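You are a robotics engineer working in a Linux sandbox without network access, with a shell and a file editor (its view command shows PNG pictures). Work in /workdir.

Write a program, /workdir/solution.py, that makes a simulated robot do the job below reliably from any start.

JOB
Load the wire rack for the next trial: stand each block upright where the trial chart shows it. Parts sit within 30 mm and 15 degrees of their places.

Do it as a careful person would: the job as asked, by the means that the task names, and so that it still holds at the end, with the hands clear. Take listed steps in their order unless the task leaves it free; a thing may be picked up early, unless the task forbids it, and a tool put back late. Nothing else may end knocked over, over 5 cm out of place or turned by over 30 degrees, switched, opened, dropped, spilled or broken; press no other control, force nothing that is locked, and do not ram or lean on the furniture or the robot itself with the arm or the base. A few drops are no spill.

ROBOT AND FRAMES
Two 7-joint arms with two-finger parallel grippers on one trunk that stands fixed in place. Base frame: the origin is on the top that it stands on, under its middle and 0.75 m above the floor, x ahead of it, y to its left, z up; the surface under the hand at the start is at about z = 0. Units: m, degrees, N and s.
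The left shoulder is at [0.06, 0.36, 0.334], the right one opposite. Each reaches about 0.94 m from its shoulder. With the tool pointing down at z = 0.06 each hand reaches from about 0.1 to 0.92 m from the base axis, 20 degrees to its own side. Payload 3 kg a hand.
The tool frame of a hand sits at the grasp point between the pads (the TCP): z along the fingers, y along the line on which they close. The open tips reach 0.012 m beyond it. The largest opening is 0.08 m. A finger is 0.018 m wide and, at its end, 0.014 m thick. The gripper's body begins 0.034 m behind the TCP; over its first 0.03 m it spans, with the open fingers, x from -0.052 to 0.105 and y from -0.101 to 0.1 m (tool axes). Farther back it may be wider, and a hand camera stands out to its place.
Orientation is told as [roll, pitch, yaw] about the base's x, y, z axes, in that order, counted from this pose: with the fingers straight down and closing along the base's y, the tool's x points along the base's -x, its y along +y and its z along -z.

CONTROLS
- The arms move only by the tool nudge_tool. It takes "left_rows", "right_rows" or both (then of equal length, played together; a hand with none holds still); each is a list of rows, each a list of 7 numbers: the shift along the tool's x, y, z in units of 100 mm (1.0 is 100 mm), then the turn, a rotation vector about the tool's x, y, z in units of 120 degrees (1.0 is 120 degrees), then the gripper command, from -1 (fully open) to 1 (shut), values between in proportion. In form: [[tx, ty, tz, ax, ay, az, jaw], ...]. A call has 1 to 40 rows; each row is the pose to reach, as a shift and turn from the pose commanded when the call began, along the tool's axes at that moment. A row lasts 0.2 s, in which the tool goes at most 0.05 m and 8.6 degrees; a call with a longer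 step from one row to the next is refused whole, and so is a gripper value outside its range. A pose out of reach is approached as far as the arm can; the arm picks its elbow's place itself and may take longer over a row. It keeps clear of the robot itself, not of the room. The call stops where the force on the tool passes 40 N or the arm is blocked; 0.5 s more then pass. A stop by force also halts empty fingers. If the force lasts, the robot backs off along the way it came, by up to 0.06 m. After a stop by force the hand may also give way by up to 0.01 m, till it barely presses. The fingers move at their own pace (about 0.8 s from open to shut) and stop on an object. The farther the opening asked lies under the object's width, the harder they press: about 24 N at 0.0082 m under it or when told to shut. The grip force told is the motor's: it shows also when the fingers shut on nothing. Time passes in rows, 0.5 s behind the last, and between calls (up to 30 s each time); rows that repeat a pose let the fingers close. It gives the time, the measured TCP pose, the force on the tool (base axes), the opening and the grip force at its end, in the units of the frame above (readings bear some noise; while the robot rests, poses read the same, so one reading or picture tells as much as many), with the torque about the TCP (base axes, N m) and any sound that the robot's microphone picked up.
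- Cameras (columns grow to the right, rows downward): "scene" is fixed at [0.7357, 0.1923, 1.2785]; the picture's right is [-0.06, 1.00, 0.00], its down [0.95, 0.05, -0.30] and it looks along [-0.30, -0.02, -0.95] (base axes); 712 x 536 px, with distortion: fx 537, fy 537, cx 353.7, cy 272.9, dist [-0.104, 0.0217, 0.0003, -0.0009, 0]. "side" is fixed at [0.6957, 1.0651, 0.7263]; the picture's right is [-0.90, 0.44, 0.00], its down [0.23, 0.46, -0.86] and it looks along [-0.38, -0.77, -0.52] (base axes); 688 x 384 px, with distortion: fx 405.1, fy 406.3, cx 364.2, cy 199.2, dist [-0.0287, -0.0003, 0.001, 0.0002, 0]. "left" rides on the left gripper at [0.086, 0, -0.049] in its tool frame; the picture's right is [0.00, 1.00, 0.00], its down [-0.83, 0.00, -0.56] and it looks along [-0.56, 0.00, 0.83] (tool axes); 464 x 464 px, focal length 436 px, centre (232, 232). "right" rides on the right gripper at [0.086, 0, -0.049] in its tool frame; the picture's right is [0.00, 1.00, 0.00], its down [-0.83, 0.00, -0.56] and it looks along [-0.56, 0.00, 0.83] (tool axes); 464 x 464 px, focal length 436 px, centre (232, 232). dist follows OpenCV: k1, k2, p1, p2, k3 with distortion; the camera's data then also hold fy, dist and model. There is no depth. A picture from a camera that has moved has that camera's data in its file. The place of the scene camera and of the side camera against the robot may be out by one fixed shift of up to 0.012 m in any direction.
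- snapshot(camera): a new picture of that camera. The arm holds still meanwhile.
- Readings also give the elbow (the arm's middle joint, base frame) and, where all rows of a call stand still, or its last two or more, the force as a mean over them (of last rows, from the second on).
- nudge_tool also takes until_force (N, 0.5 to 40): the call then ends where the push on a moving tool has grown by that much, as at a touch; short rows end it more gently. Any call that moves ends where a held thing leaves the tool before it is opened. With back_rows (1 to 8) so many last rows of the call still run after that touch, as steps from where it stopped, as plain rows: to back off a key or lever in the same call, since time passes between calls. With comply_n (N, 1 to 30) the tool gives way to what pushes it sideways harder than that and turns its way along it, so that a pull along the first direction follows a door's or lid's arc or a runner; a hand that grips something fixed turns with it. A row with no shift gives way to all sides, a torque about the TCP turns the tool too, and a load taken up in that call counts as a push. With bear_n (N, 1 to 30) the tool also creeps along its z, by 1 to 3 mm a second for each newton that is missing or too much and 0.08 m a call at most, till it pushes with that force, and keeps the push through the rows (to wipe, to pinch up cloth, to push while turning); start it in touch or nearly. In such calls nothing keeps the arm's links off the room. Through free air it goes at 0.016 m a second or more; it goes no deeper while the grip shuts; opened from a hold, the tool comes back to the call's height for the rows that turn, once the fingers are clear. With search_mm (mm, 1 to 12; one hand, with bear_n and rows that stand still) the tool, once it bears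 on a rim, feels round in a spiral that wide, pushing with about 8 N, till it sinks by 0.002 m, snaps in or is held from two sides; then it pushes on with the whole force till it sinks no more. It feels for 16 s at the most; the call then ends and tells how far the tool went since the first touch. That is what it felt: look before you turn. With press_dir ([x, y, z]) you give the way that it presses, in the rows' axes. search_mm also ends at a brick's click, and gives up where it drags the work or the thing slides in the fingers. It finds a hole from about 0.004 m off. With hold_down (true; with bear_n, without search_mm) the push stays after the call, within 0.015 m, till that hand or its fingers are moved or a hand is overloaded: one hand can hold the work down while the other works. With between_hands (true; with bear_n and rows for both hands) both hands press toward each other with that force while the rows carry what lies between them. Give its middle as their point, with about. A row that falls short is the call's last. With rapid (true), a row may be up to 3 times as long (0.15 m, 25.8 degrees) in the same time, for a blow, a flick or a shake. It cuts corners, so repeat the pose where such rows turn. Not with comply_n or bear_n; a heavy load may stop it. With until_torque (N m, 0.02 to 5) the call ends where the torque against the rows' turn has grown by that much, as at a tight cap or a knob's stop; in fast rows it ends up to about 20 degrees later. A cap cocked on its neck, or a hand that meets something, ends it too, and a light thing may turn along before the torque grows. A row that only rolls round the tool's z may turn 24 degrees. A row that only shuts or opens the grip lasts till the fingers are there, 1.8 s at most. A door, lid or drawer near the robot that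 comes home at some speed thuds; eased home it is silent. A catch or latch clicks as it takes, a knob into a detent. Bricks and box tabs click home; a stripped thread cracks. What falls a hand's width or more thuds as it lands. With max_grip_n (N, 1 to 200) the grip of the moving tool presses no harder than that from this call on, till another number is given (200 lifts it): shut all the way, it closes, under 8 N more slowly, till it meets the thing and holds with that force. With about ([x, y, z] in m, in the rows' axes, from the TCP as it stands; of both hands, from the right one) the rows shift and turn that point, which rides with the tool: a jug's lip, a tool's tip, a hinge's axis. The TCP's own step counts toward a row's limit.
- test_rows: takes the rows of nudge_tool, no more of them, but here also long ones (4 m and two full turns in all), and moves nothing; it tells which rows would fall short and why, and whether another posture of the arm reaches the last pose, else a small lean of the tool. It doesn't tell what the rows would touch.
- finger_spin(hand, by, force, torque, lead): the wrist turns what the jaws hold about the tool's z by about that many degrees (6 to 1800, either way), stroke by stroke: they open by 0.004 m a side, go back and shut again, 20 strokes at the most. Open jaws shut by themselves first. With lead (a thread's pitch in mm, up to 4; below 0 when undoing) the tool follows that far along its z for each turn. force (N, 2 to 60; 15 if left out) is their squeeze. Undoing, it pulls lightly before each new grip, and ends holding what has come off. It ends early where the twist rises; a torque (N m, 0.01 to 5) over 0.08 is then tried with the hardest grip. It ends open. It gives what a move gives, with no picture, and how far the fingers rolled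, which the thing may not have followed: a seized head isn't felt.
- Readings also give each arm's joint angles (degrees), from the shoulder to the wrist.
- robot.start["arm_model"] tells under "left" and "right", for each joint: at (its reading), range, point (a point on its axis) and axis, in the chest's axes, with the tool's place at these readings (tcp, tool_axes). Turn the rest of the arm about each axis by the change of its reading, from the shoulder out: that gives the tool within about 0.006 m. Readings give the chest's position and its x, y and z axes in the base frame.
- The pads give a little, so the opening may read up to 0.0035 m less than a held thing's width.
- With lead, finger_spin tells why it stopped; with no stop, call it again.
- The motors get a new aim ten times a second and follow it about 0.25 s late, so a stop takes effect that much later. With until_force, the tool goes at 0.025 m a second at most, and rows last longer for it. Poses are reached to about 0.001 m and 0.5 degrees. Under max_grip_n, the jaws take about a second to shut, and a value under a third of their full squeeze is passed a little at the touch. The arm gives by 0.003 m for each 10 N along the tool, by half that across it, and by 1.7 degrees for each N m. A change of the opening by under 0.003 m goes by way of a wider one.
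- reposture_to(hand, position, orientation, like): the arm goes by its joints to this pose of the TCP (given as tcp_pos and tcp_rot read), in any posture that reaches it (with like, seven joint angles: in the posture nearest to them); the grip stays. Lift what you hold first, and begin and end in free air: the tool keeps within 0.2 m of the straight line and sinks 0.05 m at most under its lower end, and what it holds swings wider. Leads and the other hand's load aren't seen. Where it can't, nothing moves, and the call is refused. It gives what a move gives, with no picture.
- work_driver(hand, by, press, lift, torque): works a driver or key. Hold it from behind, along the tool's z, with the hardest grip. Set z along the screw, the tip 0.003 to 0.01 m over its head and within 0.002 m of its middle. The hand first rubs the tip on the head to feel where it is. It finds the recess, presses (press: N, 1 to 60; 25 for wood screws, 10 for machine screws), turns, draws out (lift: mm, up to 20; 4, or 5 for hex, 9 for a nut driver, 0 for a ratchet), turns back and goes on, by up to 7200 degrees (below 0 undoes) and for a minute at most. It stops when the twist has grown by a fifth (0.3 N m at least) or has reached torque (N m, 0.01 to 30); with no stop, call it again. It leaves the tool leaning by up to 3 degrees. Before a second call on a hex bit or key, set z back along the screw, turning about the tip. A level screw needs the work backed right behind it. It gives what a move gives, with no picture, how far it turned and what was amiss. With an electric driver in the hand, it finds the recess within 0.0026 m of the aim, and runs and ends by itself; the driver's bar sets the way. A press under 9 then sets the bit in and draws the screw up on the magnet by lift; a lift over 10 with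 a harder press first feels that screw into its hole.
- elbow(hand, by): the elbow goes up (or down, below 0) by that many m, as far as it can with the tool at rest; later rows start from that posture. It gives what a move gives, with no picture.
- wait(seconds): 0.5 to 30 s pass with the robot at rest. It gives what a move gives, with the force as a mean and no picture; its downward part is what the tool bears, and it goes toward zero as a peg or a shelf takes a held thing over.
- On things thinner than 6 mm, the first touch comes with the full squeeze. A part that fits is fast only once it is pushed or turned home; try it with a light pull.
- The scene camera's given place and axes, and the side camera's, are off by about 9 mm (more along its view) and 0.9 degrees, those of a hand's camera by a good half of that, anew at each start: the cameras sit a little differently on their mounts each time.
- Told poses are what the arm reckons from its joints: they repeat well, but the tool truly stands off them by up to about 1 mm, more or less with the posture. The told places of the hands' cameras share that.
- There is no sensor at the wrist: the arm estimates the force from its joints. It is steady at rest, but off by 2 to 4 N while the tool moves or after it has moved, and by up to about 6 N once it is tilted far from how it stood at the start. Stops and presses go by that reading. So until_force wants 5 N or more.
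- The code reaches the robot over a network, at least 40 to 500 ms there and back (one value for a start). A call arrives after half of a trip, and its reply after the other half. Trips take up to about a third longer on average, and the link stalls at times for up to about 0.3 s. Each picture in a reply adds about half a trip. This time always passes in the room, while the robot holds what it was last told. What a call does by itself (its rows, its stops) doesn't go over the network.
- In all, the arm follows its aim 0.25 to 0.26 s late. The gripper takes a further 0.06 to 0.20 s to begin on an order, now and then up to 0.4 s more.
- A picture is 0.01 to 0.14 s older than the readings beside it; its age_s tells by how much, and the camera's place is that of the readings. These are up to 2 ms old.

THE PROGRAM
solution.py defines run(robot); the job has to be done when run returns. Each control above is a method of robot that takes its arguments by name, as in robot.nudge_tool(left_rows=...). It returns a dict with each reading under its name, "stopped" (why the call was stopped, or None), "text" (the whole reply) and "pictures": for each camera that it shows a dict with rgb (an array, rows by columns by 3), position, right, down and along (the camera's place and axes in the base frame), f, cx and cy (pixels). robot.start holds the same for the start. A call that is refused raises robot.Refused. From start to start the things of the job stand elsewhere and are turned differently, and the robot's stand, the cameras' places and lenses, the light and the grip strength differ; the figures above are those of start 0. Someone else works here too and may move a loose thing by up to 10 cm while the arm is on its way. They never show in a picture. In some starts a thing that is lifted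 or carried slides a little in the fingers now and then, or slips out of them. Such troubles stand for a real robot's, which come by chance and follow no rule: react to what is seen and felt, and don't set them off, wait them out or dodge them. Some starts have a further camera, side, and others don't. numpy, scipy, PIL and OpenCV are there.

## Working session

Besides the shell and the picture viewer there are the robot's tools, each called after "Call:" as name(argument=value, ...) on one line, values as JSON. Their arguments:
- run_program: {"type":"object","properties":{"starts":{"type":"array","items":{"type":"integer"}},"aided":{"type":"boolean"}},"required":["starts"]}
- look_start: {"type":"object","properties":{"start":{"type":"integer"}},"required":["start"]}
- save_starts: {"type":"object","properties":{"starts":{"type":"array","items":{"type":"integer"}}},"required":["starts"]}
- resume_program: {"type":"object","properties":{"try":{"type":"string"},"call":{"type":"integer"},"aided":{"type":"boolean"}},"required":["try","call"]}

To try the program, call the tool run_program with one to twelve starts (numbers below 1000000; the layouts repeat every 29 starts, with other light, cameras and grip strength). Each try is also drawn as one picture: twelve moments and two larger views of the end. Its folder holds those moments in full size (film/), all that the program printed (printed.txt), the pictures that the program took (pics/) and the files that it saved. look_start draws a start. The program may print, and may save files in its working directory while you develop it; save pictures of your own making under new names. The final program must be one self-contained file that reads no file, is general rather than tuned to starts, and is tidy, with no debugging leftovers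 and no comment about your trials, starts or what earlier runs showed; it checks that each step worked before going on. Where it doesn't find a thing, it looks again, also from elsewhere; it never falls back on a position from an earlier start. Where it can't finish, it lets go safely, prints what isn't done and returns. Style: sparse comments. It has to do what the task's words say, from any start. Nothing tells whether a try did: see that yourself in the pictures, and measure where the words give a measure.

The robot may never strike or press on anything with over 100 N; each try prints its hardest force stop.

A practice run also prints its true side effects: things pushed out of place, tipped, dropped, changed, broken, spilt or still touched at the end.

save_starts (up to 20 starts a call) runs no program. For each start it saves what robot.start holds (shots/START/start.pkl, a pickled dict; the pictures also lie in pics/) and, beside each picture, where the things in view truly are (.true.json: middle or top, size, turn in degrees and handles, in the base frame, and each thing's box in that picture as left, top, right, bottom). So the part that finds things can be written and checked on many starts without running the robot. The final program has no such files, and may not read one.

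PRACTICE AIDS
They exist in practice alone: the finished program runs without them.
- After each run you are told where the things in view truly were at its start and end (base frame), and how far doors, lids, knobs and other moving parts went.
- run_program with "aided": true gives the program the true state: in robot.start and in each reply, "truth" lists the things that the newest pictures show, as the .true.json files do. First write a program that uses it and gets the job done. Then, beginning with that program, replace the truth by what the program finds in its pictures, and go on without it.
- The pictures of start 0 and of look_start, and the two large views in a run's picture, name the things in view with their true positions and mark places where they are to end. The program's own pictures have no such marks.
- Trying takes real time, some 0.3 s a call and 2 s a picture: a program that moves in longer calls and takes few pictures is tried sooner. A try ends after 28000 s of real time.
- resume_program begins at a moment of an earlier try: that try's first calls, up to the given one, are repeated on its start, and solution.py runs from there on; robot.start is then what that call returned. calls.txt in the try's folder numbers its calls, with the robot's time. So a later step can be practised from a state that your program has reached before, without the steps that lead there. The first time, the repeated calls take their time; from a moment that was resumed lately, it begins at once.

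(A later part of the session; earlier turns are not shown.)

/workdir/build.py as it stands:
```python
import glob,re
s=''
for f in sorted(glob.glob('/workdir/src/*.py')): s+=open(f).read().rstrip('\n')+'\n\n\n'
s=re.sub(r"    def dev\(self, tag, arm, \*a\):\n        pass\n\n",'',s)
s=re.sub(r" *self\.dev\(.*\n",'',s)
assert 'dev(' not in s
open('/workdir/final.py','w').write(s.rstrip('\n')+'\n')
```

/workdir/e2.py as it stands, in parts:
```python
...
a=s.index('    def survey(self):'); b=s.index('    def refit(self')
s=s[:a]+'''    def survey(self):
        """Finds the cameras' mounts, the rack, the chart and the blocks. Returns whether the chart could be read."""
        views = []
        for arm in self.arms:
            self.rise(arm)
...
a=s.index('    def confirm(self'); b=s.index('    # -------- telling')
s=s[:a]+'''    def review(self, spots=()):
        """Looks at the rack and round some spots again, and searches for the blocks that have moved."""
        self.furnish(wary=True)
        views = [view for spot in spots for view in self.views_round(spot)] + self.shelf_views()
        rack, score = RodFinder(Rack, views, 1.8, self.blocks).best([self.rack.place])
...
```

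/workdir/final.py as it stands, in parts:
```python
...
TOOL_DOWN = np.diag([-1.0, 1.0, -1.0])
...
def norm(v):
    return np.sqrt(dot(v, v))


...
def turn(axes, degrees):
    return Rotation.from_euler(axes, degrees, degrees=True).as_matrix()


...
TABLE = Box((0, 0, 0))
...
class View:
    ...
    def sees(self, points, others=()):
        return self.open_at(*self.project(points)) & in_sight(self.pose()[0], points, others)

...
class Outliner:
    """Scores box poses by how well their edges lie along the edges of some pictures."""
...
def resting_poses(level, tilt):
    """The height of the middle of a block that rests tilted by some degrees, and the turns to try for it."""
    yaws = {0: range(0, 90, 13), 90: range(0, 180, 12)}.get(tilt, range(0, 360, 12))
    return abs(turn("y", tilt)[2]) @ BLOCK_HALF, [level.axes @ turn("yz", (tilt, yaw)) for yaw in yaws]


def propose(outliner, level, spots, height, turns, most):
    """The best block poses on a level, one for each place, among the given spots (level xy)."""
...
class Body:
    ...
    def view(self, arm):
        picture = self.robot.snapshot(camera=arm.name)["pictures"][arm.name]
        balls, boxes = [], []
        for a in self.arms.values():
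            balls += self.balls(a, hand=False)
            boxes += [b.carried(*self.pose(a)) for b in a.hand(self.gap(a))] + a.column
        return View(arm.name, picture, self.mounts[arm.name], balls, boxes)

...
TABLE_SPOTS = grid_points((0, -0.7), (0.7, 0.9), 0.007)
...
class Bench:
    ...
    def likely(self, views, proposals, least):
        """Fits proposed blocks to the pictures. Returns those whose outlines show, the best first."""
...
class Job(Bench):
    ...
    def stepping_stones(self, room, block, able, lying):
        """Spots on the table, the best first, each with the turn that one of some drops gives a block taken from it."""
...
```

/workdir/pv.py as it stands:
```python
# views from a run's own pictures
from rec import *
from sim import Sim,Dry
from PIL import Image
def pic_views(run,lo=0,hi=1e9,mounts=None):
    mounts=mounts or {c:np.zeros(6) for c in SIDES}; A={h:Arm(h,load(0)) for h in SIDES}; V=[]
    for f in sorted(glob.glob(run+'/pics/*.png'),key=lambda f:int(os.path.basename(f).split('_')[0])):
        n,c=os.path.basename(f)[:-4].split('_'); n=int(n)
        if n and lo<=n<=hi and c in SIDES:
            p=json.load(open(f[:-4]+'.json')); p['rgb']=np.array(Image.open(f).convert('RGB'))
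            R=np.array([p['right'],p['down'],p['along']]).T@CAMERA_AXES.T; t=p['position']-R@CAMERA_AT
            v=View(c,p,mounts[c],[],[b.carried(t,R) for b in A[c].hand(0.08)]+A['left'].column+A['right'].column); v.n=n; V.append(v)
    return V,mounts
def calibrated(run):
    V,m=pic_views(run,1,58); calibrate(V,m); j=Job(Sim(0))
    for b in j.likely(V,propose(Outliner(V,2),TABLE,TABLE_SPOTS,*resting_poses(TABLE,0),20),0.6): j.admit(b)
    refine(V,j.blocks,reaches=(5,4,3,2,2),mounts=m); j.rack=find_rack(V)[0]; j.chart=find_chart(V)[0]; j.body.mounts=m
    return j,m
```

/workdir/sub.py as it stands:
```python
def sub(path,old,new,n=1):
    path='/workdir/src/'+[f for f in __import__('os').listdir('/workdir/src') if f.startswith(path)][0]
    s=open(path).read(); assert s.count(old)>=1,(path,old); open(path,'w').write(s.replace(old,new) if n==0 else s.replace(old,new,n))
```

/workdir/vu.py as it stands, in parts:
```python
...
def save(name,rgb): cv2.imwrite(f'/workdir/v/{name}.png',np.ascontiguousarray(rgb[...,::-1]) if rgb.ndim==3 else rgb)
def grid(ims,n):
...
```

Call:
run_program(starts=[80,81,82,83,84,85,86,101])

```text
start 80: the program ran to its end; ended at 1695 s after 586 calls; force stops 0; side effects: none; picture: runs/019_start80/film.png
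truly, at the start (base frame, m): block middle [0.392, 0.003, 0.052], turned 176.0 degrees; block middle [0.304, 0.304, 0.052], turned -108.0 degrees; block middle [0.307, -0.269, 0.052], turned 154.0 degrees; block middle [0.483, 0.428, 0.052], turned 0.0 degrees; block middle [0.173, -0.191, 0.05], turned 76.0 degrees; block middle [0.308, 0.385, 0.054], turned -5.0 degrees; block middle [0.334, 0.482, 0.053], turned 72.0 degrees; block middle [0.519, 0.25, 0.265], turned 8.0 degrees; block middle [0.389, -0.458, 0.052], turned -157.0 degrees; block middle [0.196, 0.298, 0.05], turned 126.0 degrees; block middle [0.369, 0.142, 0.051], turned 180.0 degrees; block middle [0.234, 0.078, 0.052], turned -168.0 degrees; wire basket rack middle [0.523, 0.101, 0.24], turned 1.0 degrees; table monitor screen middle [0.762, 0.157, 0.329], turned to 0.1 degrees (shut -12.0, open 4.0); depth camera head middle [0.359, 0.856, 0.536], turned to 0.3 degrees (shut -27.0, open 10.0); depth camera middle [0.359, 0.864, 0.475], turned -1.0 degrees
truly, at the end (base frame, m): block middle [0.534, 0.25, 0.469], turned -90.0 degrees; block middle [0.533, 0.15, 0.469], turned 91.0 degrees; block middle [0.536, 0.052, 0.469], turned 1.0 degrees; block middle [0.535, -0.051, 0.469], turned 91.0 degrees; block middle [0.52, 0.241, 0.261], turned -85.0 degrees; block middle [0.514, 0.147, 0.265], turned -90.0 degrees; block middle [0.516, 0.053, 0.264], turned 0.0 degrees; block middle [0.523, -0.041, 0.265], turned -4.0 degrees; block middle [0.506, 0.237, 0.058], turned 91.0 degrees; block middle [0.5, 0.146, 0.056], turned 5.0 degrees; block middle [0.507, 0.053, 0.057], turned -89.0 degrees; block middle [0.509, -0.037, 0.058], turned 91.0 degrees; depth camera head middle [0.359,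 0.856, 0.536], turned to 0.3 degrees (shut -27.0, open 10.0)
truly, parts that move: table monitor screen turns from -12 (shut) to 4 (open) degrees: 0.1 at the start, 0.1 to 0.1 on the way, 0.1 at the end; depth camera head turns from -27 (shut) to 10 (open) degrees: 0.3 at the start, 0.3 to 0.3 on the way, 0.3 at the end; back monitor screen turns from -12 (shut) to 4 (open) degrees: 0 at the start, 0 to 0 on the way, 0 at the end; table monitor power key slides from 0 (shut) to 2 (open) mm: -0 at the start, -0 to -0 on the way, -0 at the end
The block for place 2 of the bottom shelf: it has left the hand
All blocks stand where the chart shows them.

start 81: the program ran to its end; ended at 1862 s after 760 calls; force stops 0; side effects: none; picture: runs/019_start81/film.png
truly, at the start (base frame, m): block middle [0.381, -0.214, 0.052], turned 33.0 degrees; block middle [0.373, 0.008, 0.052], turned -26.0 degrees; block middle [0.222, -0.442, 0.052], turned 140.0 degrees; block middle [0.459, 0.338, 0.052], turned -135.0 degrees; block middle [0.303, -0.296, 0.05], turned -88.0 degrees; block middle [0.197, 0.19, 0.054], turned -56.0 degrees; block middle [0.39, 0.176, 0.053], turned -114.0 degrees; block middle [0.519, 0.15, 0.265], turned 8.0 degrees; block middle [0.209, 0.04, 0.052], turned 124.0 degrees; block middle [0.228, 0.315, 0.05], turned -126.0 degrees; block middle [0.379, -0.093, 0.051], turned 174.0 degrees; block middle [0.291, 0.204, 0.052], turned 45.0 degrees; wire basket rack middle [0.523, 0.001, 0.24], turned 1.0 degrees; depth camera head middle [0.359, 0.756, 0.536], turned to 0.3 degrees (shut -27.0, open 10.0); table monitor screen middle [0.762, 0.057, 0.329], turned to 0.1 degrees (shut -12.0, open 4.0)
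truly, at the end (base frame, m): block middle [0.532, 0.151, 0.469], turned 1.0 degrees; block middle [0.533, 0.051, 0.469], turned 0.0 degrees; block middle [0.535, -0.048, 0.469], turned 1.0 degrees; block middle [0.537, -0.149, 0.469], turned -90.0 degrees; block middle [0.519, 0.142, 0.261], turned 5.0 degrees; block middle [0.52, 0.048, 0.265], turned -179.0 degrees; block middle [0.52, -0.046, 0.264], turned 90.0 degrees; block middle [0.522, -0.14, 0.265], turned -4.0 degrees; block middle [0.505, 0.141, 0.058], turned 6.0 degrees; block middle [0.498, 0.048, 0.056], turned -89.0 degrees; block middle [0.506, -0.045, 0.057], turned 1.0 degrees; block middle [0.499, -0.135, 0.059], turned 1.0 degrees; depth camera head middle [0.359, 0.756, 0.536], turned to 0.3 degrees (shut -27.0, open 10.0); back monitor screen middle [0.316, 0.773, 0.307], turned to 0.0 degrees (shut -12.0, open 4.0)
truly, parts that move: depth camera head turns from -27 (shut) to 10 (open) degrees: 0.3 at the start, 0.3 to 0.3 on the way, 0.3 at the end; table monitor screen turns from -12 (shut) to 4 (open) degrees: 0.1 at the start, 0.1 to 0.1 on the way, 0.1 at the end; back monitor screen turns from -12 (shut) to 4 (open) degrees: 0 at the start, 0 to 0 on the way, 0 at the end; table monitor power key slides from 0 (shut) to 2 (open) mm: -0 at the start, -0 to -0 on the way, -0 at the end
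The block for place 4 of the top shelf: it is not seen where it should be
The block for place 3 of the middle shelf: it is not seen where it should be
The block for place 3 of the middle shelf: it has left the hand
The block for place 1 of the bottom shelf: it is not seen where it should be
The block for place 3 of the bottom shelf: stopped in row 18 (left hand): the held thing left the tool; the commanded pose is now the measured one
The block for place 3 of the bottom shelf: it is not seen where it should be
The block for place 3 of the bottom shelf: it is not seen where it should be
The block for place 2 of the bottom shelf: it has left the hand
All blocks stand where the chart shows them.

start 82: the program ran to its end; ended at 2393 s after 994 calls; force stops 0; side effects: none; picture: runs/019_start82/film.png
truly, at the start (base frame, m): block middle [0.35, 0.009, 0.052], turned 22.0 degrees; block middle [0.314, 0.596, 0.052], turned 157.0 degrees; block middle [0.165, -0.029, 0.052], turned -79.0 degrees; block middle [0.503, 0.541, 0.052], turned -65.0 degrees; block middle [0.315, -0.082, 0.05], turned -92.0 degrees; block middle [0.379, 0.498, 0.054], turned -124.0 degrees; block middle [0.383, 0.332, 0.053], turned 117.0 degrees; block middle [0.503, 0.314, 0.266], turned -121.0 degrees; block middle [0.175, 0.054, 0.052], turned -176.0 degrees; block middle [0.218, 0.62, 0.05], turned 31.0 degrees; block middle [0.165, 0.268, 0.051], turned 160.0 degrees; block middle [0.317, 0.114, 0.052], turned 56.0 degrees; trial chart middle [0.59, -0.3, 0.124], turned -129.0 degrees; depth camera head middle [0.359, 0.956, 0.536], turned to 0.3 degrees (shut -27.0, open 10.0)
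truly, at the end (base frame, m): block middle [0.534, 0.353, 0.469], turned 0.0 degrees; block middle [0.534, 0.254, 0.469], turned 0.0 degrees; block middle [0.538, 0.153, 0.469], turned 1.0 degrees; block middle [0.537, 0.053, 0.469], turned 91.0 degrees; block middle [0.521, 0.344, 0.261], turned 6.0 degrees; block middle [0.523, 0.25, 0.264], turned -89.0 degrees; block middle [0.522, 0.155, 0.263], turned 90.0 degrees; block middle [0.524, 0.062, 0.265], turned -94.0 degrees; block middle [0.505, 0.344, 0.058], turned 96.0 degrees; block middle [0.506, 0.25, 0.056], turned 1.0 degrees; block middle [0.508, 0.156, 0.057], turned 1.0 degrees; block middle [0.509, 0.061, 0.058], turned -4.0 degrees
truly, parts that move: depth camera head turns from -27 (shut) to 10 (open) degrees: 0.3 at the start, 0.3 to 0.3 on the way, 0.3 at the end; table monitor screen turns from -12 (shut) to 4 (open) degrees: 0.1 at the start, 0.1 to 0.1 on the way, 0.1 at the end; back monitor screen turns from -12 (shut) to 4 (open) degrees: 0 at the start, 0 to 0 on the way, 0 at the end; table monitor power key slides from 0 (shut) to 2 (open) mm: -0 at the start, -0 to -0 on the way, -0 at the end
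The block for place 4 of the middle shelf: the fingers missed it
The block for place 4 of the middle shelf: it has slid in the fingers
The block for place 4 of the top shelf: it has left the hand
The block for place 4 of the top shelf: it has slid in the fingers
The block for place 2 of the top shelf: no way found
The block for place 2 of the top shelf: it has left the hand
The block for place 2 of the bottom shelf: no way found
The block for place 2 of the bottom shelf: it has left the hand
All blocks stand where the chart shows them.

start 83: the program ran to its end; ended at 1232 s after 519 calls; force stops 0; side effects: none; picture: runs/019_start83/film.png
truly, at the start (base frame, m): block middle [0.361, -0.079, 0.052], turned 101.0 degrees; block middle [0.26, -0.123, 0.052], turned 154.0 degrees; block middle [0.348, -0.194, 0.052], turned 174.0 degrees; block middle [0.456, 0.408, 0.052], turned -96.0 degrees; block middle [0.198, -0.348, 0.05], turned 3.0 degrees; block middle [0.206, 0.514, 0.054], turned 53.0 degrees; block middle [0.293, 0.25, 0.053], turned -52.0 degrees; block middle [0.519, 0.25, 0.265], turned 8.0 degrees; block middle [0.173, -0.257, 0.052], turned 13.0 degrees; block middle [0.313, 0.468, 0.05], turned 82.0 degrees; block middle [0.165, 0.211, 0.051], turned -119.0 degrees; block middle [0.304, 0.085, 0.052], turned 41.0 degrees; wire basket rack middle [0.523, 0.101, 0.24], turned 1.0 degrees; table monitor screen middle [0.762, 0.157, 0.329], turned to 0.1 degrees (shut -12.0, open 4.0); depth camera head middle [0.359, 0.856, 0.536], turned to 0.3 degrees (shut -27.0, open 10.0); depth camera middle [0.359, 0.864, 0.475], turned -1.0 degrees
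truly, at the end (base frame, m): block middle [0.534, 0.252, 0.469], turned 90.0 degrees; block middle [0.535, 0.152, 0.469], turned 90.0 degrees; block middle [0.538, 0.051, 0.469], turned 1.0 degrees; block middle [0.538, -0.049, 0.469], turned 0.0 degrees; block middle [0.512, 0.238, 0.261], turned -89.0 degrees; block middle [0.52, 0.148, 0.264], turned -179.0 degrees; block middle [0.523, 0.054, 0.263], turned -89.0 degrees; block middle [0.522, -0.039, 0.265], turned -4.0 degrees; block middle [0.506, 0.242, 0.058], turned 96.0 degrees; block middle [0.507, 0.147, 0.056], turned -90.0 degrees; block middle [0.501, 0.053, 0.057], turned 90.0 degrees; block middle [0.502, -0.036, 0.059], turned 1.0 degrees; depth camera head middle [0.359, 0.856, 0.536], turned to 0.3 degrees (shut -27.0, open 10.0); depth camera middle [0.359, 0.864, 0.475], turned -1.0 degrees
truly, parts that move: table monitor screen turns from -12 (shut) to 4 (open) degrees: 0.1 at the start, 0.1 to 0.1 on the way, 0.1 at the end; depth camera head turns from -27 (shut) to 10 (open) degrees: 0.3 at the start, 0.3 to 0.3 on the way, 0.3 at the end; back monitor screen turns from -12 (shut) to 4 (open) degrees: 0 at the start, 0 to 0 on the way, 0 at the end; table monitor power key slides from 0 (shut) to 2 (open) mm: -0 at the start, -0 to -0 on the way, -0 at the end
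The block for place 3 of the top shelf: it is not seen where it should be
All blocks stand where the chart shows them.

start 84: the program ran to its end; ended at 1092 s after 416 calls; force stops 0; side effects: none; picture: runs/019_start84/film.png
truly, at the start (base frame, m): block middle [0.125, -0.107, 0.052], turned 32.0 degrees; block middle [0.293, 0.313, 0.052], turned -83.0 degrees; block middle [0.326, -0.413, 0.052], turned -17.0 degrees; block middle [0.546, 0.314, 0.052], turned -85.0 degrees; block middle [0.221, -0.478, 0.05], turned 68.0 degrees; block middle [0.18, 0.296, 0.054], turned 160.0 degrees; block middle [0.218, -0.013, 0.053], turned 8.0 degrees; block middle [0.519, 0.15, 0.265], turned 8.0 degrees; block middle [0.272, -0.259, 0.052], turned -88.0 degrees; block middle [0.358, 0.202, 0.05], turned -34.0 degrees; block middle [0.354, -0.041, 0.051], turned -152.0 degrees; block middle [0.29, -0.159, 0.052], turned -63.0 degrees; trial chart middle [0.668, -0.521, 0.124], turned -125.0 degrees; table monitor screen middle [0.762, 0.057, 0.329], turned to 0.1 degrees (shut -12.0, open 4.0); depth camera head middle [0.359, 0.756, 0.536], turned to 0.3 degrees (shut -27.0, open 10.0); wire basket rack middle [0.523, 0.001, 0.24], turned 1.0 degrees
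truly, at the end (base frame, m): block middle [0.534, 0.151, 0.469], turned 91.0 degrees; block middle [0.539, 0.05, 0.468], turned 91.0 degrees; block middle [0.54, -0.049, 0.468], turned 91.0 degrees; block middle [0.539, -0.149, 0.469], turned -89.0 degrees; block middle [0.525, 0.142, 0.261], turned -84.0 degrees; block middle [0.526, 0.048, 0.264], turned 1.0 degrees; block middle [0.525, -0.046, 0.263], turned 90.0 degrees; block middle [0.523, -0.14, 0.265], turned -4.0 degrees; block middle [0.508, 0.142, 0.057], turned 5.0 degrees; block middle [0.509, 0.047, 0.055], turned -89.0 degrees; block middle [0.509, -0.047, 0.057], turned -90.0 degrees; block middle [0.509, -0.141, 0.058], turned -4.0 degrees; depth camera head middle [0.359, 0.756, 0.536], turned to 0.3 degrees (shut -27.0, open 10.0); depth camera middle [0.359, 0.764, 0.475], turned -1.0 degrees; back monitor screen middle [0.316, 0.773, 0.307], turned to 0.0 degrees (shut -12.0, open 4.0)
truly, parts that move: table monitor screen turns from -12 (shut) to 4 (open) degrees: 0.1 at the start, 0.1 to 0.1 on the way, 0.1 at the end; depth camera head turns from -27 (shut) to 10 (open) degrees: 0.3 at the start, 0.3 to 0.3 on the way, 0.3 at the end; back monitor screen turns from -12 (shut) to 4 (open) degrees: 0 at the start, 0 to 0 on the way, 0 at the end; table monitor power key slides from 0 (shut) to 2 (open) mm: -0 at the start, -0 to -0 on the way, -0 at the end
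The block for place 3 of the bottom shelf: it is not seen where it should be
All blocks stand where the chart shows them.

start 85: the program ran to its end; ended at 1370 s after 583 calls; force stops 0; side effects: none; picture: runs/019_start85/film.png
truly, at the start (base frame, m): block middle [0.298, -0.099, 0.052], turned -7.0 degrees; block middle [0.213, 0.376, 0.052], turned -91.0 degrees; block middle [0.288, -0.371, 0.052], turned -105.0 degrees; block middle [0.547, 0.383, 0.052], turned -178.0 degrees; block middle [0.139, -0.198, 0.05], turned 169.0 degrees; block middle [0.194, 0.254, 0.054], turned 153.0 degrees; block middle [0.403, 0.364, 0.053], turned 39.0 degrees; block middle [0.519, 0.2, 0.265], turned 8.0 degrees; block middle [0.24, -0.254, 0.052], turned 31.0 degrees; block middle [0.373, 0.221, 0.05], turned 112.0 degrees; block middle [0.16, -0.059, 0.051], turned 98.0 degrees; block middle [0.283, 0.103, 0.052], turned 17.0 degrees; wire basket rack middle [0.523, 0.051, 0.24], turned 1.0 degrees; depth camera head middle [0.359, 0.806, 0.536], turned to 0.3 degrees (shut -27.0, open 10.0); depth camera middle [0.359, 0.814, 0.475], turned -1.0 degrees; table monitor screen middle [0.762, 0.107, 0.329], turned to 0.1 degrees (shut -12.0, open 4.0)
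truly, at the end (base frame, m): block middle [0.533, 0.202, 0.469], turned 1.0 degrees; block middle [0.534, 0.102, 0.469], turned 90.0 degrees; block middle [0.532, 0.002, 0.469], turned 0.0 degrees; block middle [0.537, -0.098, 0.469], turned -179.0 degrees; block middle [0.519, 0.193, 0.261], turned 6.0 degrees; block middle [0.52, 0.099, 0.265], turned 1.0 degrees; block middle [0.514, 0.004, 0.264], turned 0.0 degrees; block middle [0.523, -0.09, 0.265], turned -3.0 degrees; block middle [0.508, 0.193, 0.057], turned 6.0 degrees; block middle [0.505, 0.1, 0.056], turned 91.0 degrees; block middle [0.506, 0.006, 0.057], turned -89.0 degrees; block middle [0.507, -0.089, 0.058], turned -94.0 degrees; depth camera head middle [0.359, 0.806, 0.536], turned to 0.3 degrees (shut -27.0, open 10.0); depth camera middle [0.359, 0.814, 0.475], turned -1.0 degrees
truly, parts that move: depth camera head turns from -27 (shut) to 10 (open) degrees: 0.3 at the start, 0.3 to 0.3 on the way, 0.3 at the end; table monitor screen turns from -12 (shut) to 4 (open) degrees: 0.1 at the start, 0.1 to 0.1 on the way, 0.1 at the end; back monitor screen turns from -12 (shut) to 4 (open) degrees: 0 at the start, 0 to 0 on the way, 0 at the end; table monitor power key slides from 0 (shut) to 2 (open) mm: -0 at the start, -0 to -0 on the way, -0 at the end
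The block for place 4 of the top shelf: it has left the hand
All blocks stand where the chart shows them.

start 86: the program ran to its end; ended at 1416 s after 500 calls; force stops 0; side effects: none; picture: runs/019_start86/film.png
truly, at the start (base frame, m): block middle [0.292, -0.314, 0.052], turned -82.0 degrees; block middle [0.271, 0.275, 0.052], turned 31.0 degrees; block middle [0.325, -0.168, 0.052], turned -172.0 degrees; block middle [0.468, 0.483, 0.052], turned 84.0 degrees; block middle [0.169, -0.063, 0.05], turned 43.0 degrees; block middle [0.15, 0.452, 0.054], turned -62.0 degrees; block middle [0.244, 0.401, 0.053], turned -143.0 degrees; block middle [0.519, 0.25, 0.265], turned 8.0 degrees; block middle [0.144, -0.215, 0.052], turned 70.0 degrees; block middle [0.348, 0.556, 0.05], turned -97.0 degrees; block middle [0.383, -0.004, 0.051], turned 56.0 degrees; block middle [0.394, 0.213, 0.052], turned 78.0 degrees; trial chart middle [0.572, -0.435, 0.124], turned -125.0 degrees
truly, at the end (base frame, m): block middle [0.532, 0.25, 0.469], turned 1.0 degrees; block middle [0.534, 0.151, 0.469], turned 1.0 degrees; block middle [0.536, 0.05, 0.469], turned 1.0 degrees; block middle [0.539, -0.049, 0.469], turned 91.0 degrees; block middle [0.52, 0.242, 0.261], turned 5.0 degrees; block middle [0.521, 0.147, 0.264], turned 91.0 degrees; block middle [0.521, 0.054, 0.264], turned 90.0 degrees; block middle [0.525, -0.04, 0.265], turned -3.0 degrees; block middle [0.505, 0.237, 0.058], turned 91.0 degrees; block middle [0.501, 0.147, 0.056], turned -89.0 degrees; block middle [0.508, 0.054, 0.057], turned 1.0 degrees; block middle [0.51, -0.041, 0.058], turned 86.0 degrees
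truly, parts that move: back monitor screen turns from -12 (shut) to 4 (open) degrees: 0 at the start, 0 to 0 on the way, 0 at the end; table monitor screen turns from -12 (shut) to 4 (open) degrees: 0.1 at the start, 0.1 to 0.1 on the way, 0.1 at the end; table monitor power key slides from 0 (shut) to 2 (open) mm: -0 at the start, -0 to -0 on the way, -0 at the end; depth camera head turns from -27 (shut) to 10 (open) degrees: 0.3 at the start, 0.3 to 0.3 on the way, 0.3 at the end
The block for place 2 of the middle shelf: it is not seen where it should be
The block for place 3 of the bottom shelf: it is not seen where it should be
All blocks stand where the chart shows them.

start 101: the program ran to its end; ended at 2555 s after 921 calls; force stops 0; side effects: none; picture: runs/019_start101/film.png
truly, at the start (base frame, m): block middle [0.289, 0.22, 0.052], turned 92.0 degrees; block middle [0.225, 0.363, 0.052], turned 31.0 degrees; block middle [0.237, 0.057, 0.052], turned 155.0 degrees; block middle [0.456, 0.771, 0.052], turned -116.0 degrees; block middle [0.192, 0.241, 0.05], turned 179.0 degrees; block middle [0.27, 0.679, 0.054], turned -87.0 degrees; block middle [0.339, 0.325, 0.053], turned 169.0 degrees; block middle [0.519, 0.55, 0.265], turned 8.0 degrees; block middle [0.215, -0.111, 0.052], turned 66.0 degrees; block middle [0.171, 0.751, 0.05], turned -17.0 degrees; block middle [0.358, 0.613, 0.051], turned 37.0 degrees; block middle [0.163, 0.466, 0.052], turned 150.0 degrees; wire basket rack middle [0.523, 0.401, 0.24], turned 1.0 degrees; table monitor screen middle [0.762, 0.457, 0.329], turned to 0.1 degrees (shut -12.0, open 4.0)
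truly, at the end (base frame, m): block middle [0.538, 0.55, 0.468], turned 1.0 degrees; block middle [0.536, 0.45, 0.469], turned -89.0 degrees; block middle [0.537, 0.351, 0.469], turned -90.0 degrees; block middle [0.538, 0.25, 0.469], turned -89.0 degrees; block middle [0.52, 0.542, 0.261], turned 96.0 degrees; block middle [0.522, 0.447, 0.264], turned -89.0 degrees; block middle [0.516, 0.353, 0.264], turned 86.0 degrees; block middle [0.524, 0.263, 0.265], turned 1.0 degrees; block middle [0.511, 0.54, 0.057], turned -85.0 degrees; block middle [0.507, 0.446, 0.056], turned 1.0 degrees; block middle [0.501, 0.352, 0.057], turned 91.0 degrees; block middle [0.513, 0.263, 0.058], turned -89.0 degrees
truly, parts that move: table monitor screen turns from -12 (shut) to 4 (open) degrees: 0.1 at the start, 0.1 to 0.1 on the way, 0.1 at the end; back monitor screen turns from -12 (shut) to 4 (open) degrees: 0 at the start, 0 to 0 on the way, 0 at the end; depth camera head turns from -27 (shut) to 10 (open) degrees: 0.3 at the start, 0.3 to 0.3 on the way, 0.3 at the end; table monitor power key slides from 0 (shut) to 2 (open) mm: -0 at the start, -0 to -0 on the way, -0 at the end
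The block for place 1 of the middle shelf: stopped in row 8 (left hand): the held thing left the tool; the commanded pose is now the measured one
The block for place 1 of the middle shelf: it has slid in the fingers
The block for place 1 of the middle shelf: stopped in row 12 (left hand): the held thing left the tool; the commanded pose is now the measured one
The block for place 1 of the middle shelf: it has left the hand
The block for place 1 of the bottom shelf: stopped in row 15 (left hand): the held thing left the tool; the commanded pose is now the measured one
The block for place 1 of the bottom shelf: it is not seen where it should be
The block for place 3 of the bottom shelf: it has left the hand
The block for place 3 of the bottom shelf: it is not seen where it should be
All blocks stand where the chart shows them.
```

```bash
cd /workdir; export OMP_NUM_THREADS=1; cat > endpics.py <<'E'
from pv import *
ims=[]
for run in sys.argv[1:]:
    N=sorted(int(os.path.basename(f).split('_')[0]) for f in glob.glob(run+'/pics/*.png'))
    V,_=pic_views(run,N[-4])
    for v in (V[1],V[3]): ims.append(cv2.putText(v.rgb[::-1,::-1].copy(),run.split('start')[1],(3,25),0,0.9,(0,255,0),2))
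save('a',grid(ims,4))
E
python endpics.py runs/019_start{80,81,82,83,84,85,86,101}; cat shots/0/pics/000_scene.true.json | head -c 900
```

```text
{"time_s": 0.0, "things": [{"name": "block", "centre": [0.359, 0.031, 0.052], "size": [0.055, 0.055, 0.103], "yaw": 130.0, "tilt": 0, "foot_top_z": [0.0, 0.103], "box": [280, 254, 315, 297]}, {"name": "block", "centre": [0.333, 0.304, 0.052], "size": [0.055, 0.055, 0.103], "yaw": 18.0, "tilt": 0, "foot_top_z": [0.0, 0.103], "box": [398, 251, 431, 290]}, {"name": "block", "centre": [0.227, -0.211, 0.052], "size": [0.055, 0.055, 0.103], "yaw": -79.0, "tilt": 0, "foot_top_z": [0.0, 0.103], "box": [188, 201, 221, 238]}, {"name": "block", "centre": [0.562, 0.55, 0.052], "size": [0.055, 0.055, 0.103], "yaw": 70.0, "tilt": 0, "foot_top_z": [0.0, 0.103], "box": [499, 355, 541, 391]}, {"name": "block", "centre": [0.315, -0.181, 0.05], "size": [0.056, 0.058, 0.1], "yaw": 170.0, "tilt": 0, "foot_top_z": [0.0, 0.1], "box": [192, 235, 231, 273]}, {"name": "block", "centre": [0.218, 0.591, 0.054], "si
```

View /workdir/v/a.png

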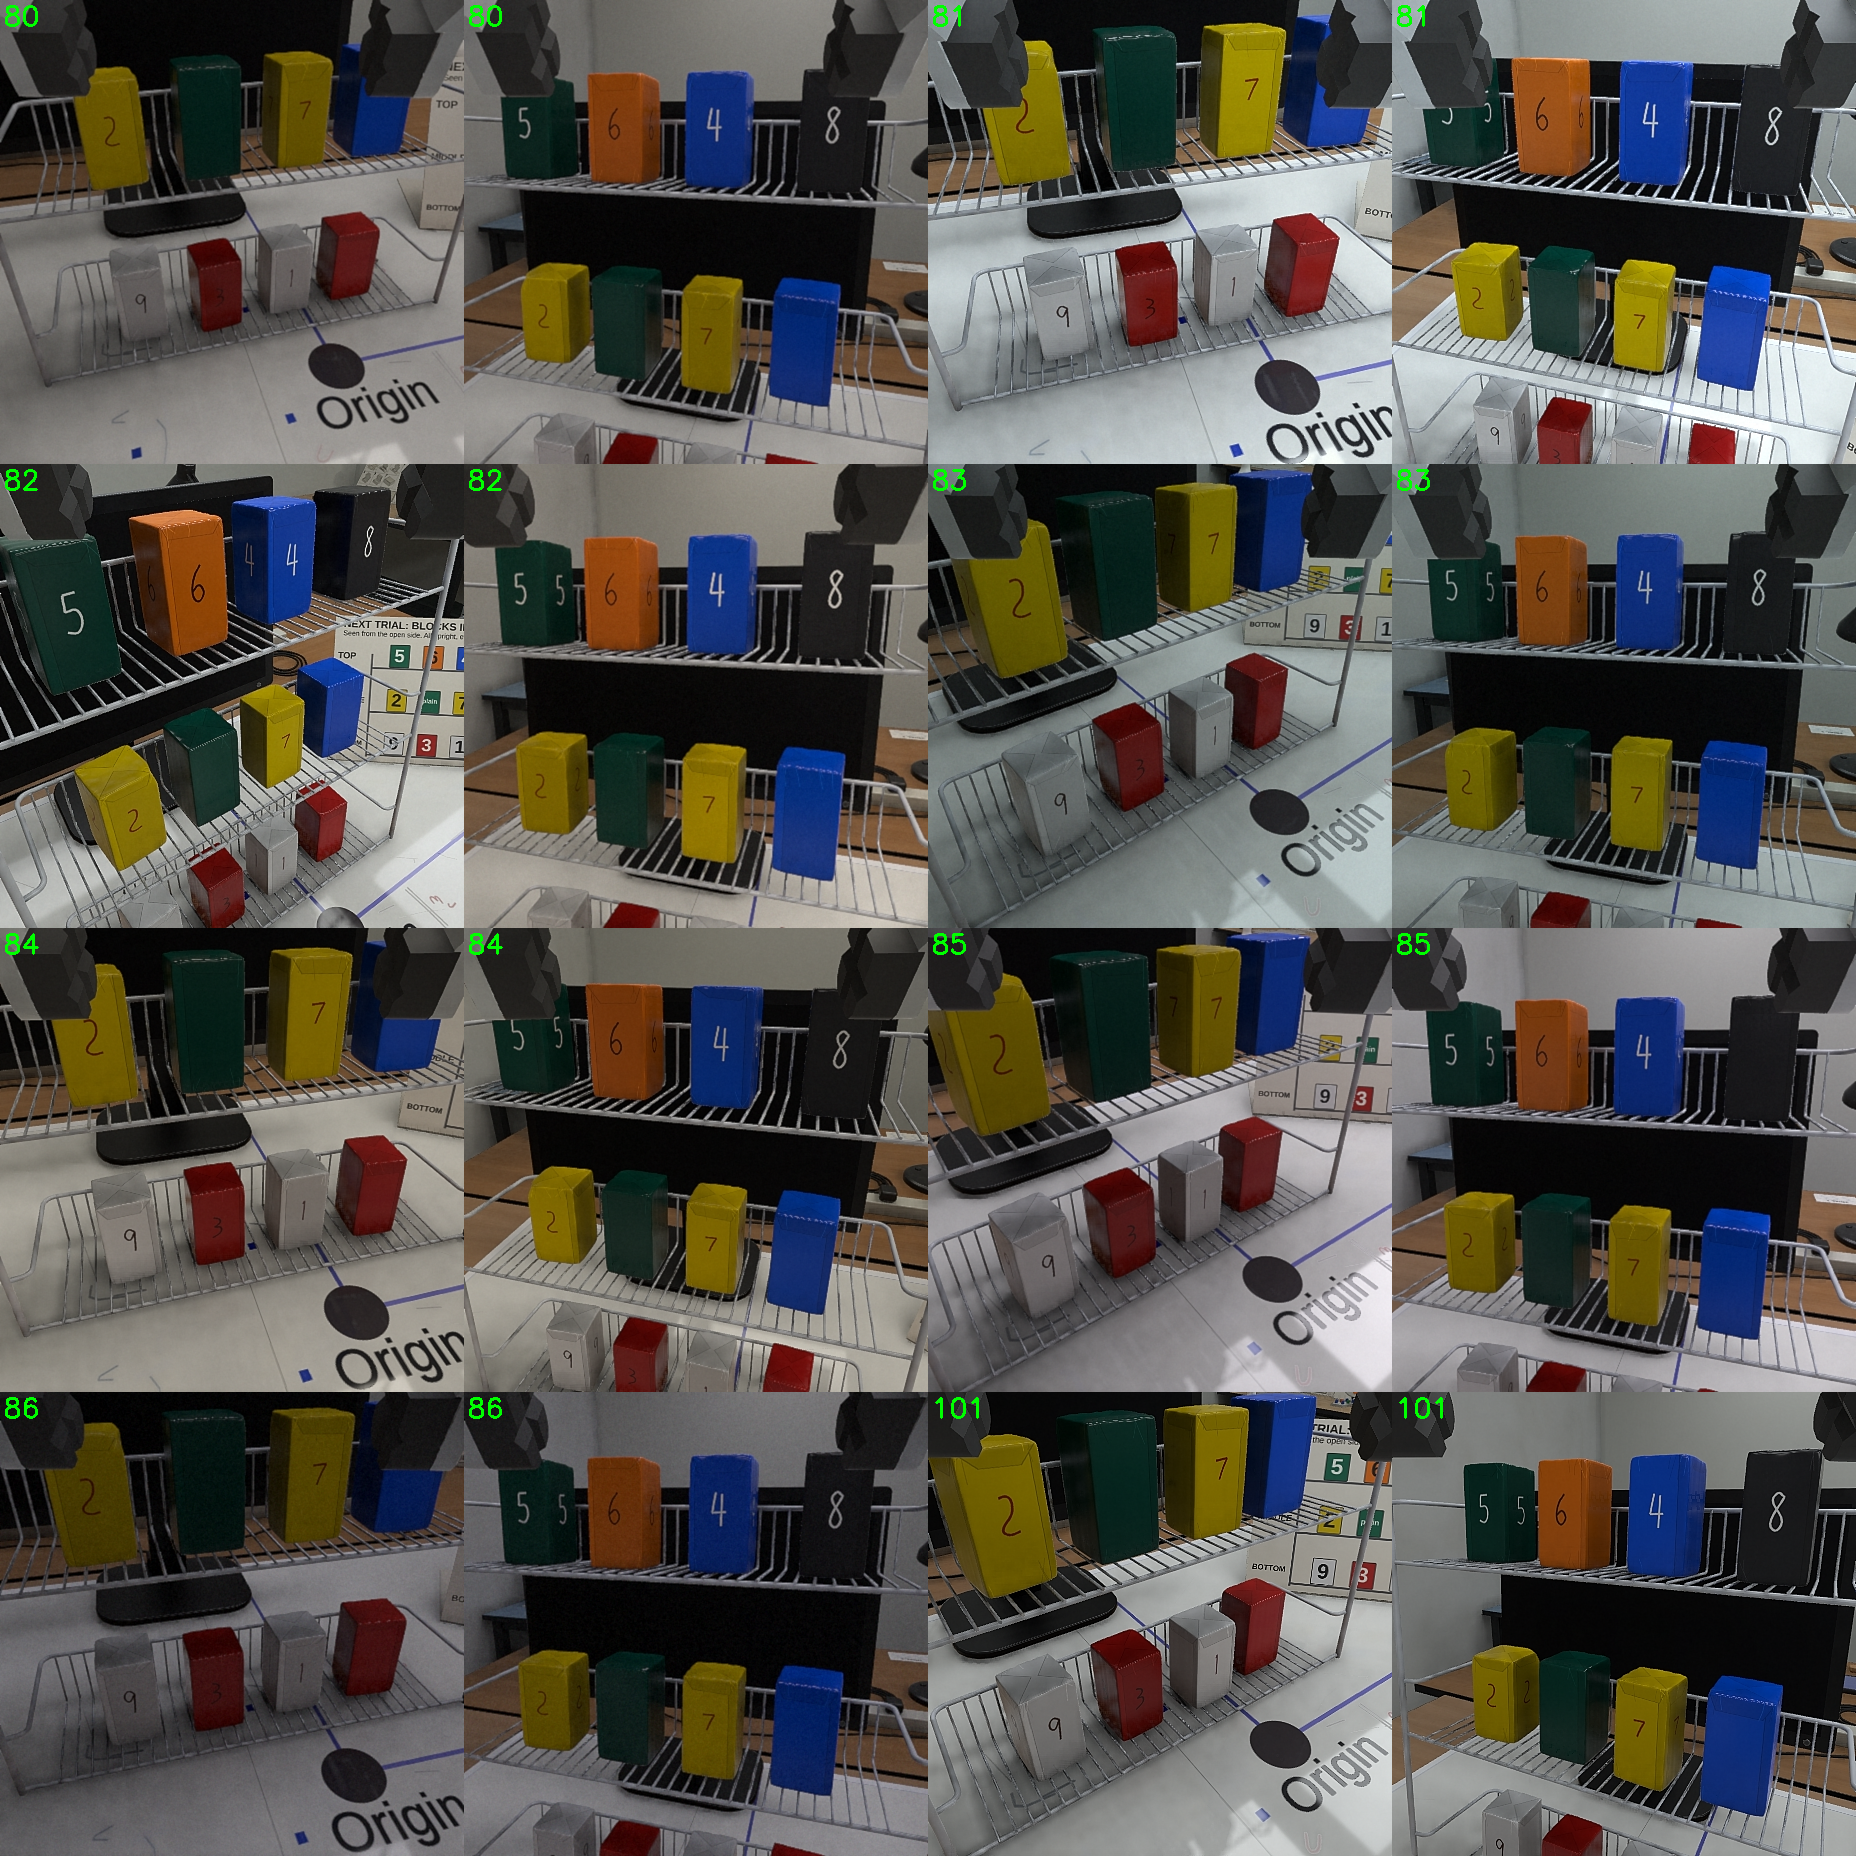

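```bash
cd /workdir; export OMP_NUM_THREADS=1; python - <<'E'
from sub import sub
sub('h_',"or self.tries[block.slot] >= 3","or self.tries[block.slot] >= 5")
sub('g_',"""            goal.effort += 1.5 * np.maximum(abs(goal.q[:, 2]) - np.pi / 2, 0)  # an upper arm rolled right over is slow to undo
""","""            goal.effort += 1.5 * np.maximum(abs(goal.q[:, 2]) - np.pi / 2, 0)  # keeps the upper arm from rolling over
""")
sub('g_',"""        poses = [((x, arm.side * 0.52, 0.66), turn("z", arm.side * a) @ TOOL_DOWN) for x in (0.26, 0.32) for a in (-30, 0, 30)]
""","""        poses = [((x, arm.side * 0.52, 0.66), turn("z", arm.side * a) @ TOOL_DOWN)
                 for x in (0.26, 0.32) for a in (-30, 0, 30)]
""")
sub('g_',"""            for block in self.likely(views, propose(Outliner(views, 2), TABLE, TABLE_SPOTS, *resting_poses(TABLE, 0), 20), 0.6):
""","""            standing = propose(Outliner(views, 2), TABLE, TABLE_SPOTS, *resting_poses(TABLE, 0), 20)
            for block in self.likely(views, standing, 0.6):
""")
sub('g_','"""Looks for missing blocks, standing, lying or leaning, in pictures of the whole table, and gives them their slots."""','"""Looks all over for missing blocks, standing, lying or leaning, and gives them their slots."""')
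sub('g_',"""        return sorted((v for v in views if v.sees(inner, others).mean() > 0.3), key=lambda v: norm(v.origin - block.centre))[:count]
""","""        showing = [view for view in views if view.sees(inner, others).mean() > 0.3]
        return sorted(showing, key=lambda view: norm(view.origin - block.centre))[:count]
""")
sub('h_',"""        for _, spot, onward in itertools.islice(self.stepping_stones(room, block, able, lying), 20 * bool(picks)):
""","""        if not picks:
            return []
        for _, spot, onward in itertools.islice(self.stepping_stones(room, block, able, lying), 20):
""")
E
python build.py; awk 'length>120' final.py | wc -l; awk 'length>120' final.py; cat > unused.py <<'E'
import ast,re,collections
s=open('final.py').read(); t=ast.parse(s); names=set()
for n in ast.walk(t):
    if isinstance(n,(ast.FunctionDef,ast.ClassDef)): names.add(n.name)
    if isinstance(n,ast.Name) and isinstance(n.ctx,ast.Store) and n.id.isupper(): names.add(n.id)
    if isinstance(n,ast.Attribute) and isinstance(n.ctx,ast.Store): names.add(n.attr)
    if isinstance(n,ast.alias): names.add(n.asname or n.name)
print([n for n in names if len(re.findall(r'\b'+n+r'\b',s))<2])
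for f in ast.walk(t):
    if isinstance(f,ast.FunctionDef):
        st={n.id for n in ast.walk(f) if isinstance(n,ast.Name) and isinstance(n.ctx,ast.Store)}|{a.arg for a in f.args.args}
        ld={n.id for n in ast.walk(f) if isinstance(n,ast.Name) and isinstance(n.ctx,ast.Load)}
        if st-ld-{'_','self'}: print(f.name,st-ld-{'_','self'})
E
python unused.py
```

```text
19
        return np.concatenate([origins[..., k, None, :] + self.ball_centres[BALL_LINKS == k] @ inverse(axes[..., k, :, :])
        points, looks = sift.detectAndCompute(view.rgb.mean(-1).astype(np.uint8), (view.robot_depth > 8).astype(np.uint8))
        sure = [m for m, second in cv2.BFMatcher().knnMatch(looks_a, looks_b, k=2) if m.distance < 0.75 * second.distance]
            parts += [shelf.part((FRONT, s * (RAIL - 0.003), WALL - 0.004), (BACK, s * POST, WALL + 0.004)) for s in (-1, 1)]
        return [self.part((-0.222, -0.125, -0.05), (0.168, 0.165, 0.004)), floor.part((-0.222, 0, 0), (0.168, 0.13, 0.13))]
        return self.likeness(block.sides).max(), self.likeness(block.sides, True).max() - SELDOM_INVERTED * block.upright()
            self.hand = np.vstack([self.hand, np.column_stack([np.vstack([centres, load.centre]), [0.027] * 8 + [0.038]])])
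        own = (apart - BALL_RADII[:SHOULDER_BALLS, None] - np.r_[BALL_RADII[WRIST_BALLS:], self.hand[:, 3]]).min((-1, -2))
            (np.array([n.q for n in tree]), np.array([n.cost + 0.4 * n.tries for n in tree])) for tree in (mine, theirs))
        new = reach_out(mover, [mine[i] for i in picks], targets, [None if s else theirs[i] for s, i in zip(stray, aims)])
        pairs = sorted((pair for pair in pairs if pair[0].root() is start), key=lambda pair: pair[0].cost + pair[1].cost)
            rows = [[*((p - p0) @ R0 * 10).tolist(), *(np.degrees(to_rotvec(R0.T @ r)) / 120).tolist(), self.jaw[arm.name]]
        """Sets up the obstacles that stand still. When wary, it allows for a block anywhere on the table or the rack."""
                self.look_at(self.rack.world((FRONT, 0.04 * side, z)), self.rack.place[2] - side * np.array([15, 25, 35]),
                spots = spots[Room(self.blocks, base=self.solid).distance(np.c_[spots, np.full(len(spots), 0.08)]) < 0.055]
SKEW_GRIPS = [(0.026, way * aside, way * twist, price) for aside, twist, price in ((0, 10, 2), (-0.004, 10, 2.5), (0, 20, 3))
        return [(Block(shelf.world((x, y * across, half[2])), shelf.axes @ turn("z", yaw * np.sign(across)), shelf, half),
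        shifts = [length * level.axes @ turn("z", a)[0] for length in (0.03, 0.06, 0.1, 0.15) for a in range(0, 360, 30)]
            in_way = {b: b.level is not TABLE or not b.upright() or any(gap_between(b, lane) < 0 for lane in self.lanes(b))
['__bool__']
```

```bash
cd /workdir; wc -l src/*.py final.py solution.py; diff final.py solution.py | head -150; awk 'length>120' final.py | wc -l
```

```text
   147 src/a_geo.py
   142 src/b_arm.py
   301 src/c_see.py
   141 src/d_rack.py
   117 src/d_read.py
   350 src/e_plan.py
   113 src/f_body.py
   342 src/g_bench.py
   439 src/h_job.py
  2092 final.py
  2087 solution.py
  6271 total
1397c1397
<             goal.effort += 1.5 * np.maximum(abs(goal.q[:, 2]) - np.pi / 2, 0)  # keeps the upper arm from rolling over
---
>             goal.effort += 1.5 * np.maximum(abs(goal.q[:, 2]) - np.pi / 2, 0)  # an upper arm rolled right over is slow to undo
1408,1409c1408
<         poses = [((x, arm.side * 0.52, 0.66), turn("z", arm.side * a) @ TOOL_DOWN)
<                  for x in (0.26, 0.32) for a in (-30, 0, 30)]
---
>         poses = [((x, arm.side * 0.52, 0.66), turn("z", arm.side * a) @ TOOL_DOWN) for x in (0.26, 0.32) for a in (-30, 0, 30)]
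1471,1472c1470
<             standing = propose(Outliner(views, 2), TABLE, TABLE_SPOTS, *resting_poses(TABLE, 0), 20)
<             for block in self.likely(views, standing, 0.6):
---
>             for block in self.likely(views, propose(Outliner(views, 2), TABLE, TABLE_SPOTS, *resting_poses(TABLE, 0), 20), 0.6):
1525c1523
<         """Looks all over for missing blocks, standing, lying or leaning, and gives them their slots."""
---
>         """Looks for missing blocks, standing, lying or leaning, in pictures of the whole table, and gives them their slots."""
1544,1545c1542
<         showing = [view for view in views if view.sees(inner, others).mean() > 0.3]
<         return sorted(showing, key=lambda view: norm(view.origin - block.centre))[:count]
---
>         return sorted((v for v in views if v.sees(inner, others).mean() > 0.3), key=lambda v: norm(v.origin - block.centre))[:count]
1727c1724
<         return block.numbered[round(np.arctan2(y, x) / (np.pi / 2)) % 4] or self.tries[block.slot] >= 5
---
>         return block.numbered[round(np.arctan2(y, x) / (np.pi / 2)) % 4] or self.tries[block.slot] >= 3
1850,1852c1847
<         if not picks:
<             return []
<         for _, spot, onward in itertools.islice(self.stepping_stones(room, block, able, lying), 20):
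---
>         for _, spot, onward in itertools.islice(self.stepping_stones(room, block, able, lying), 20 * bool(picks)):
19
```

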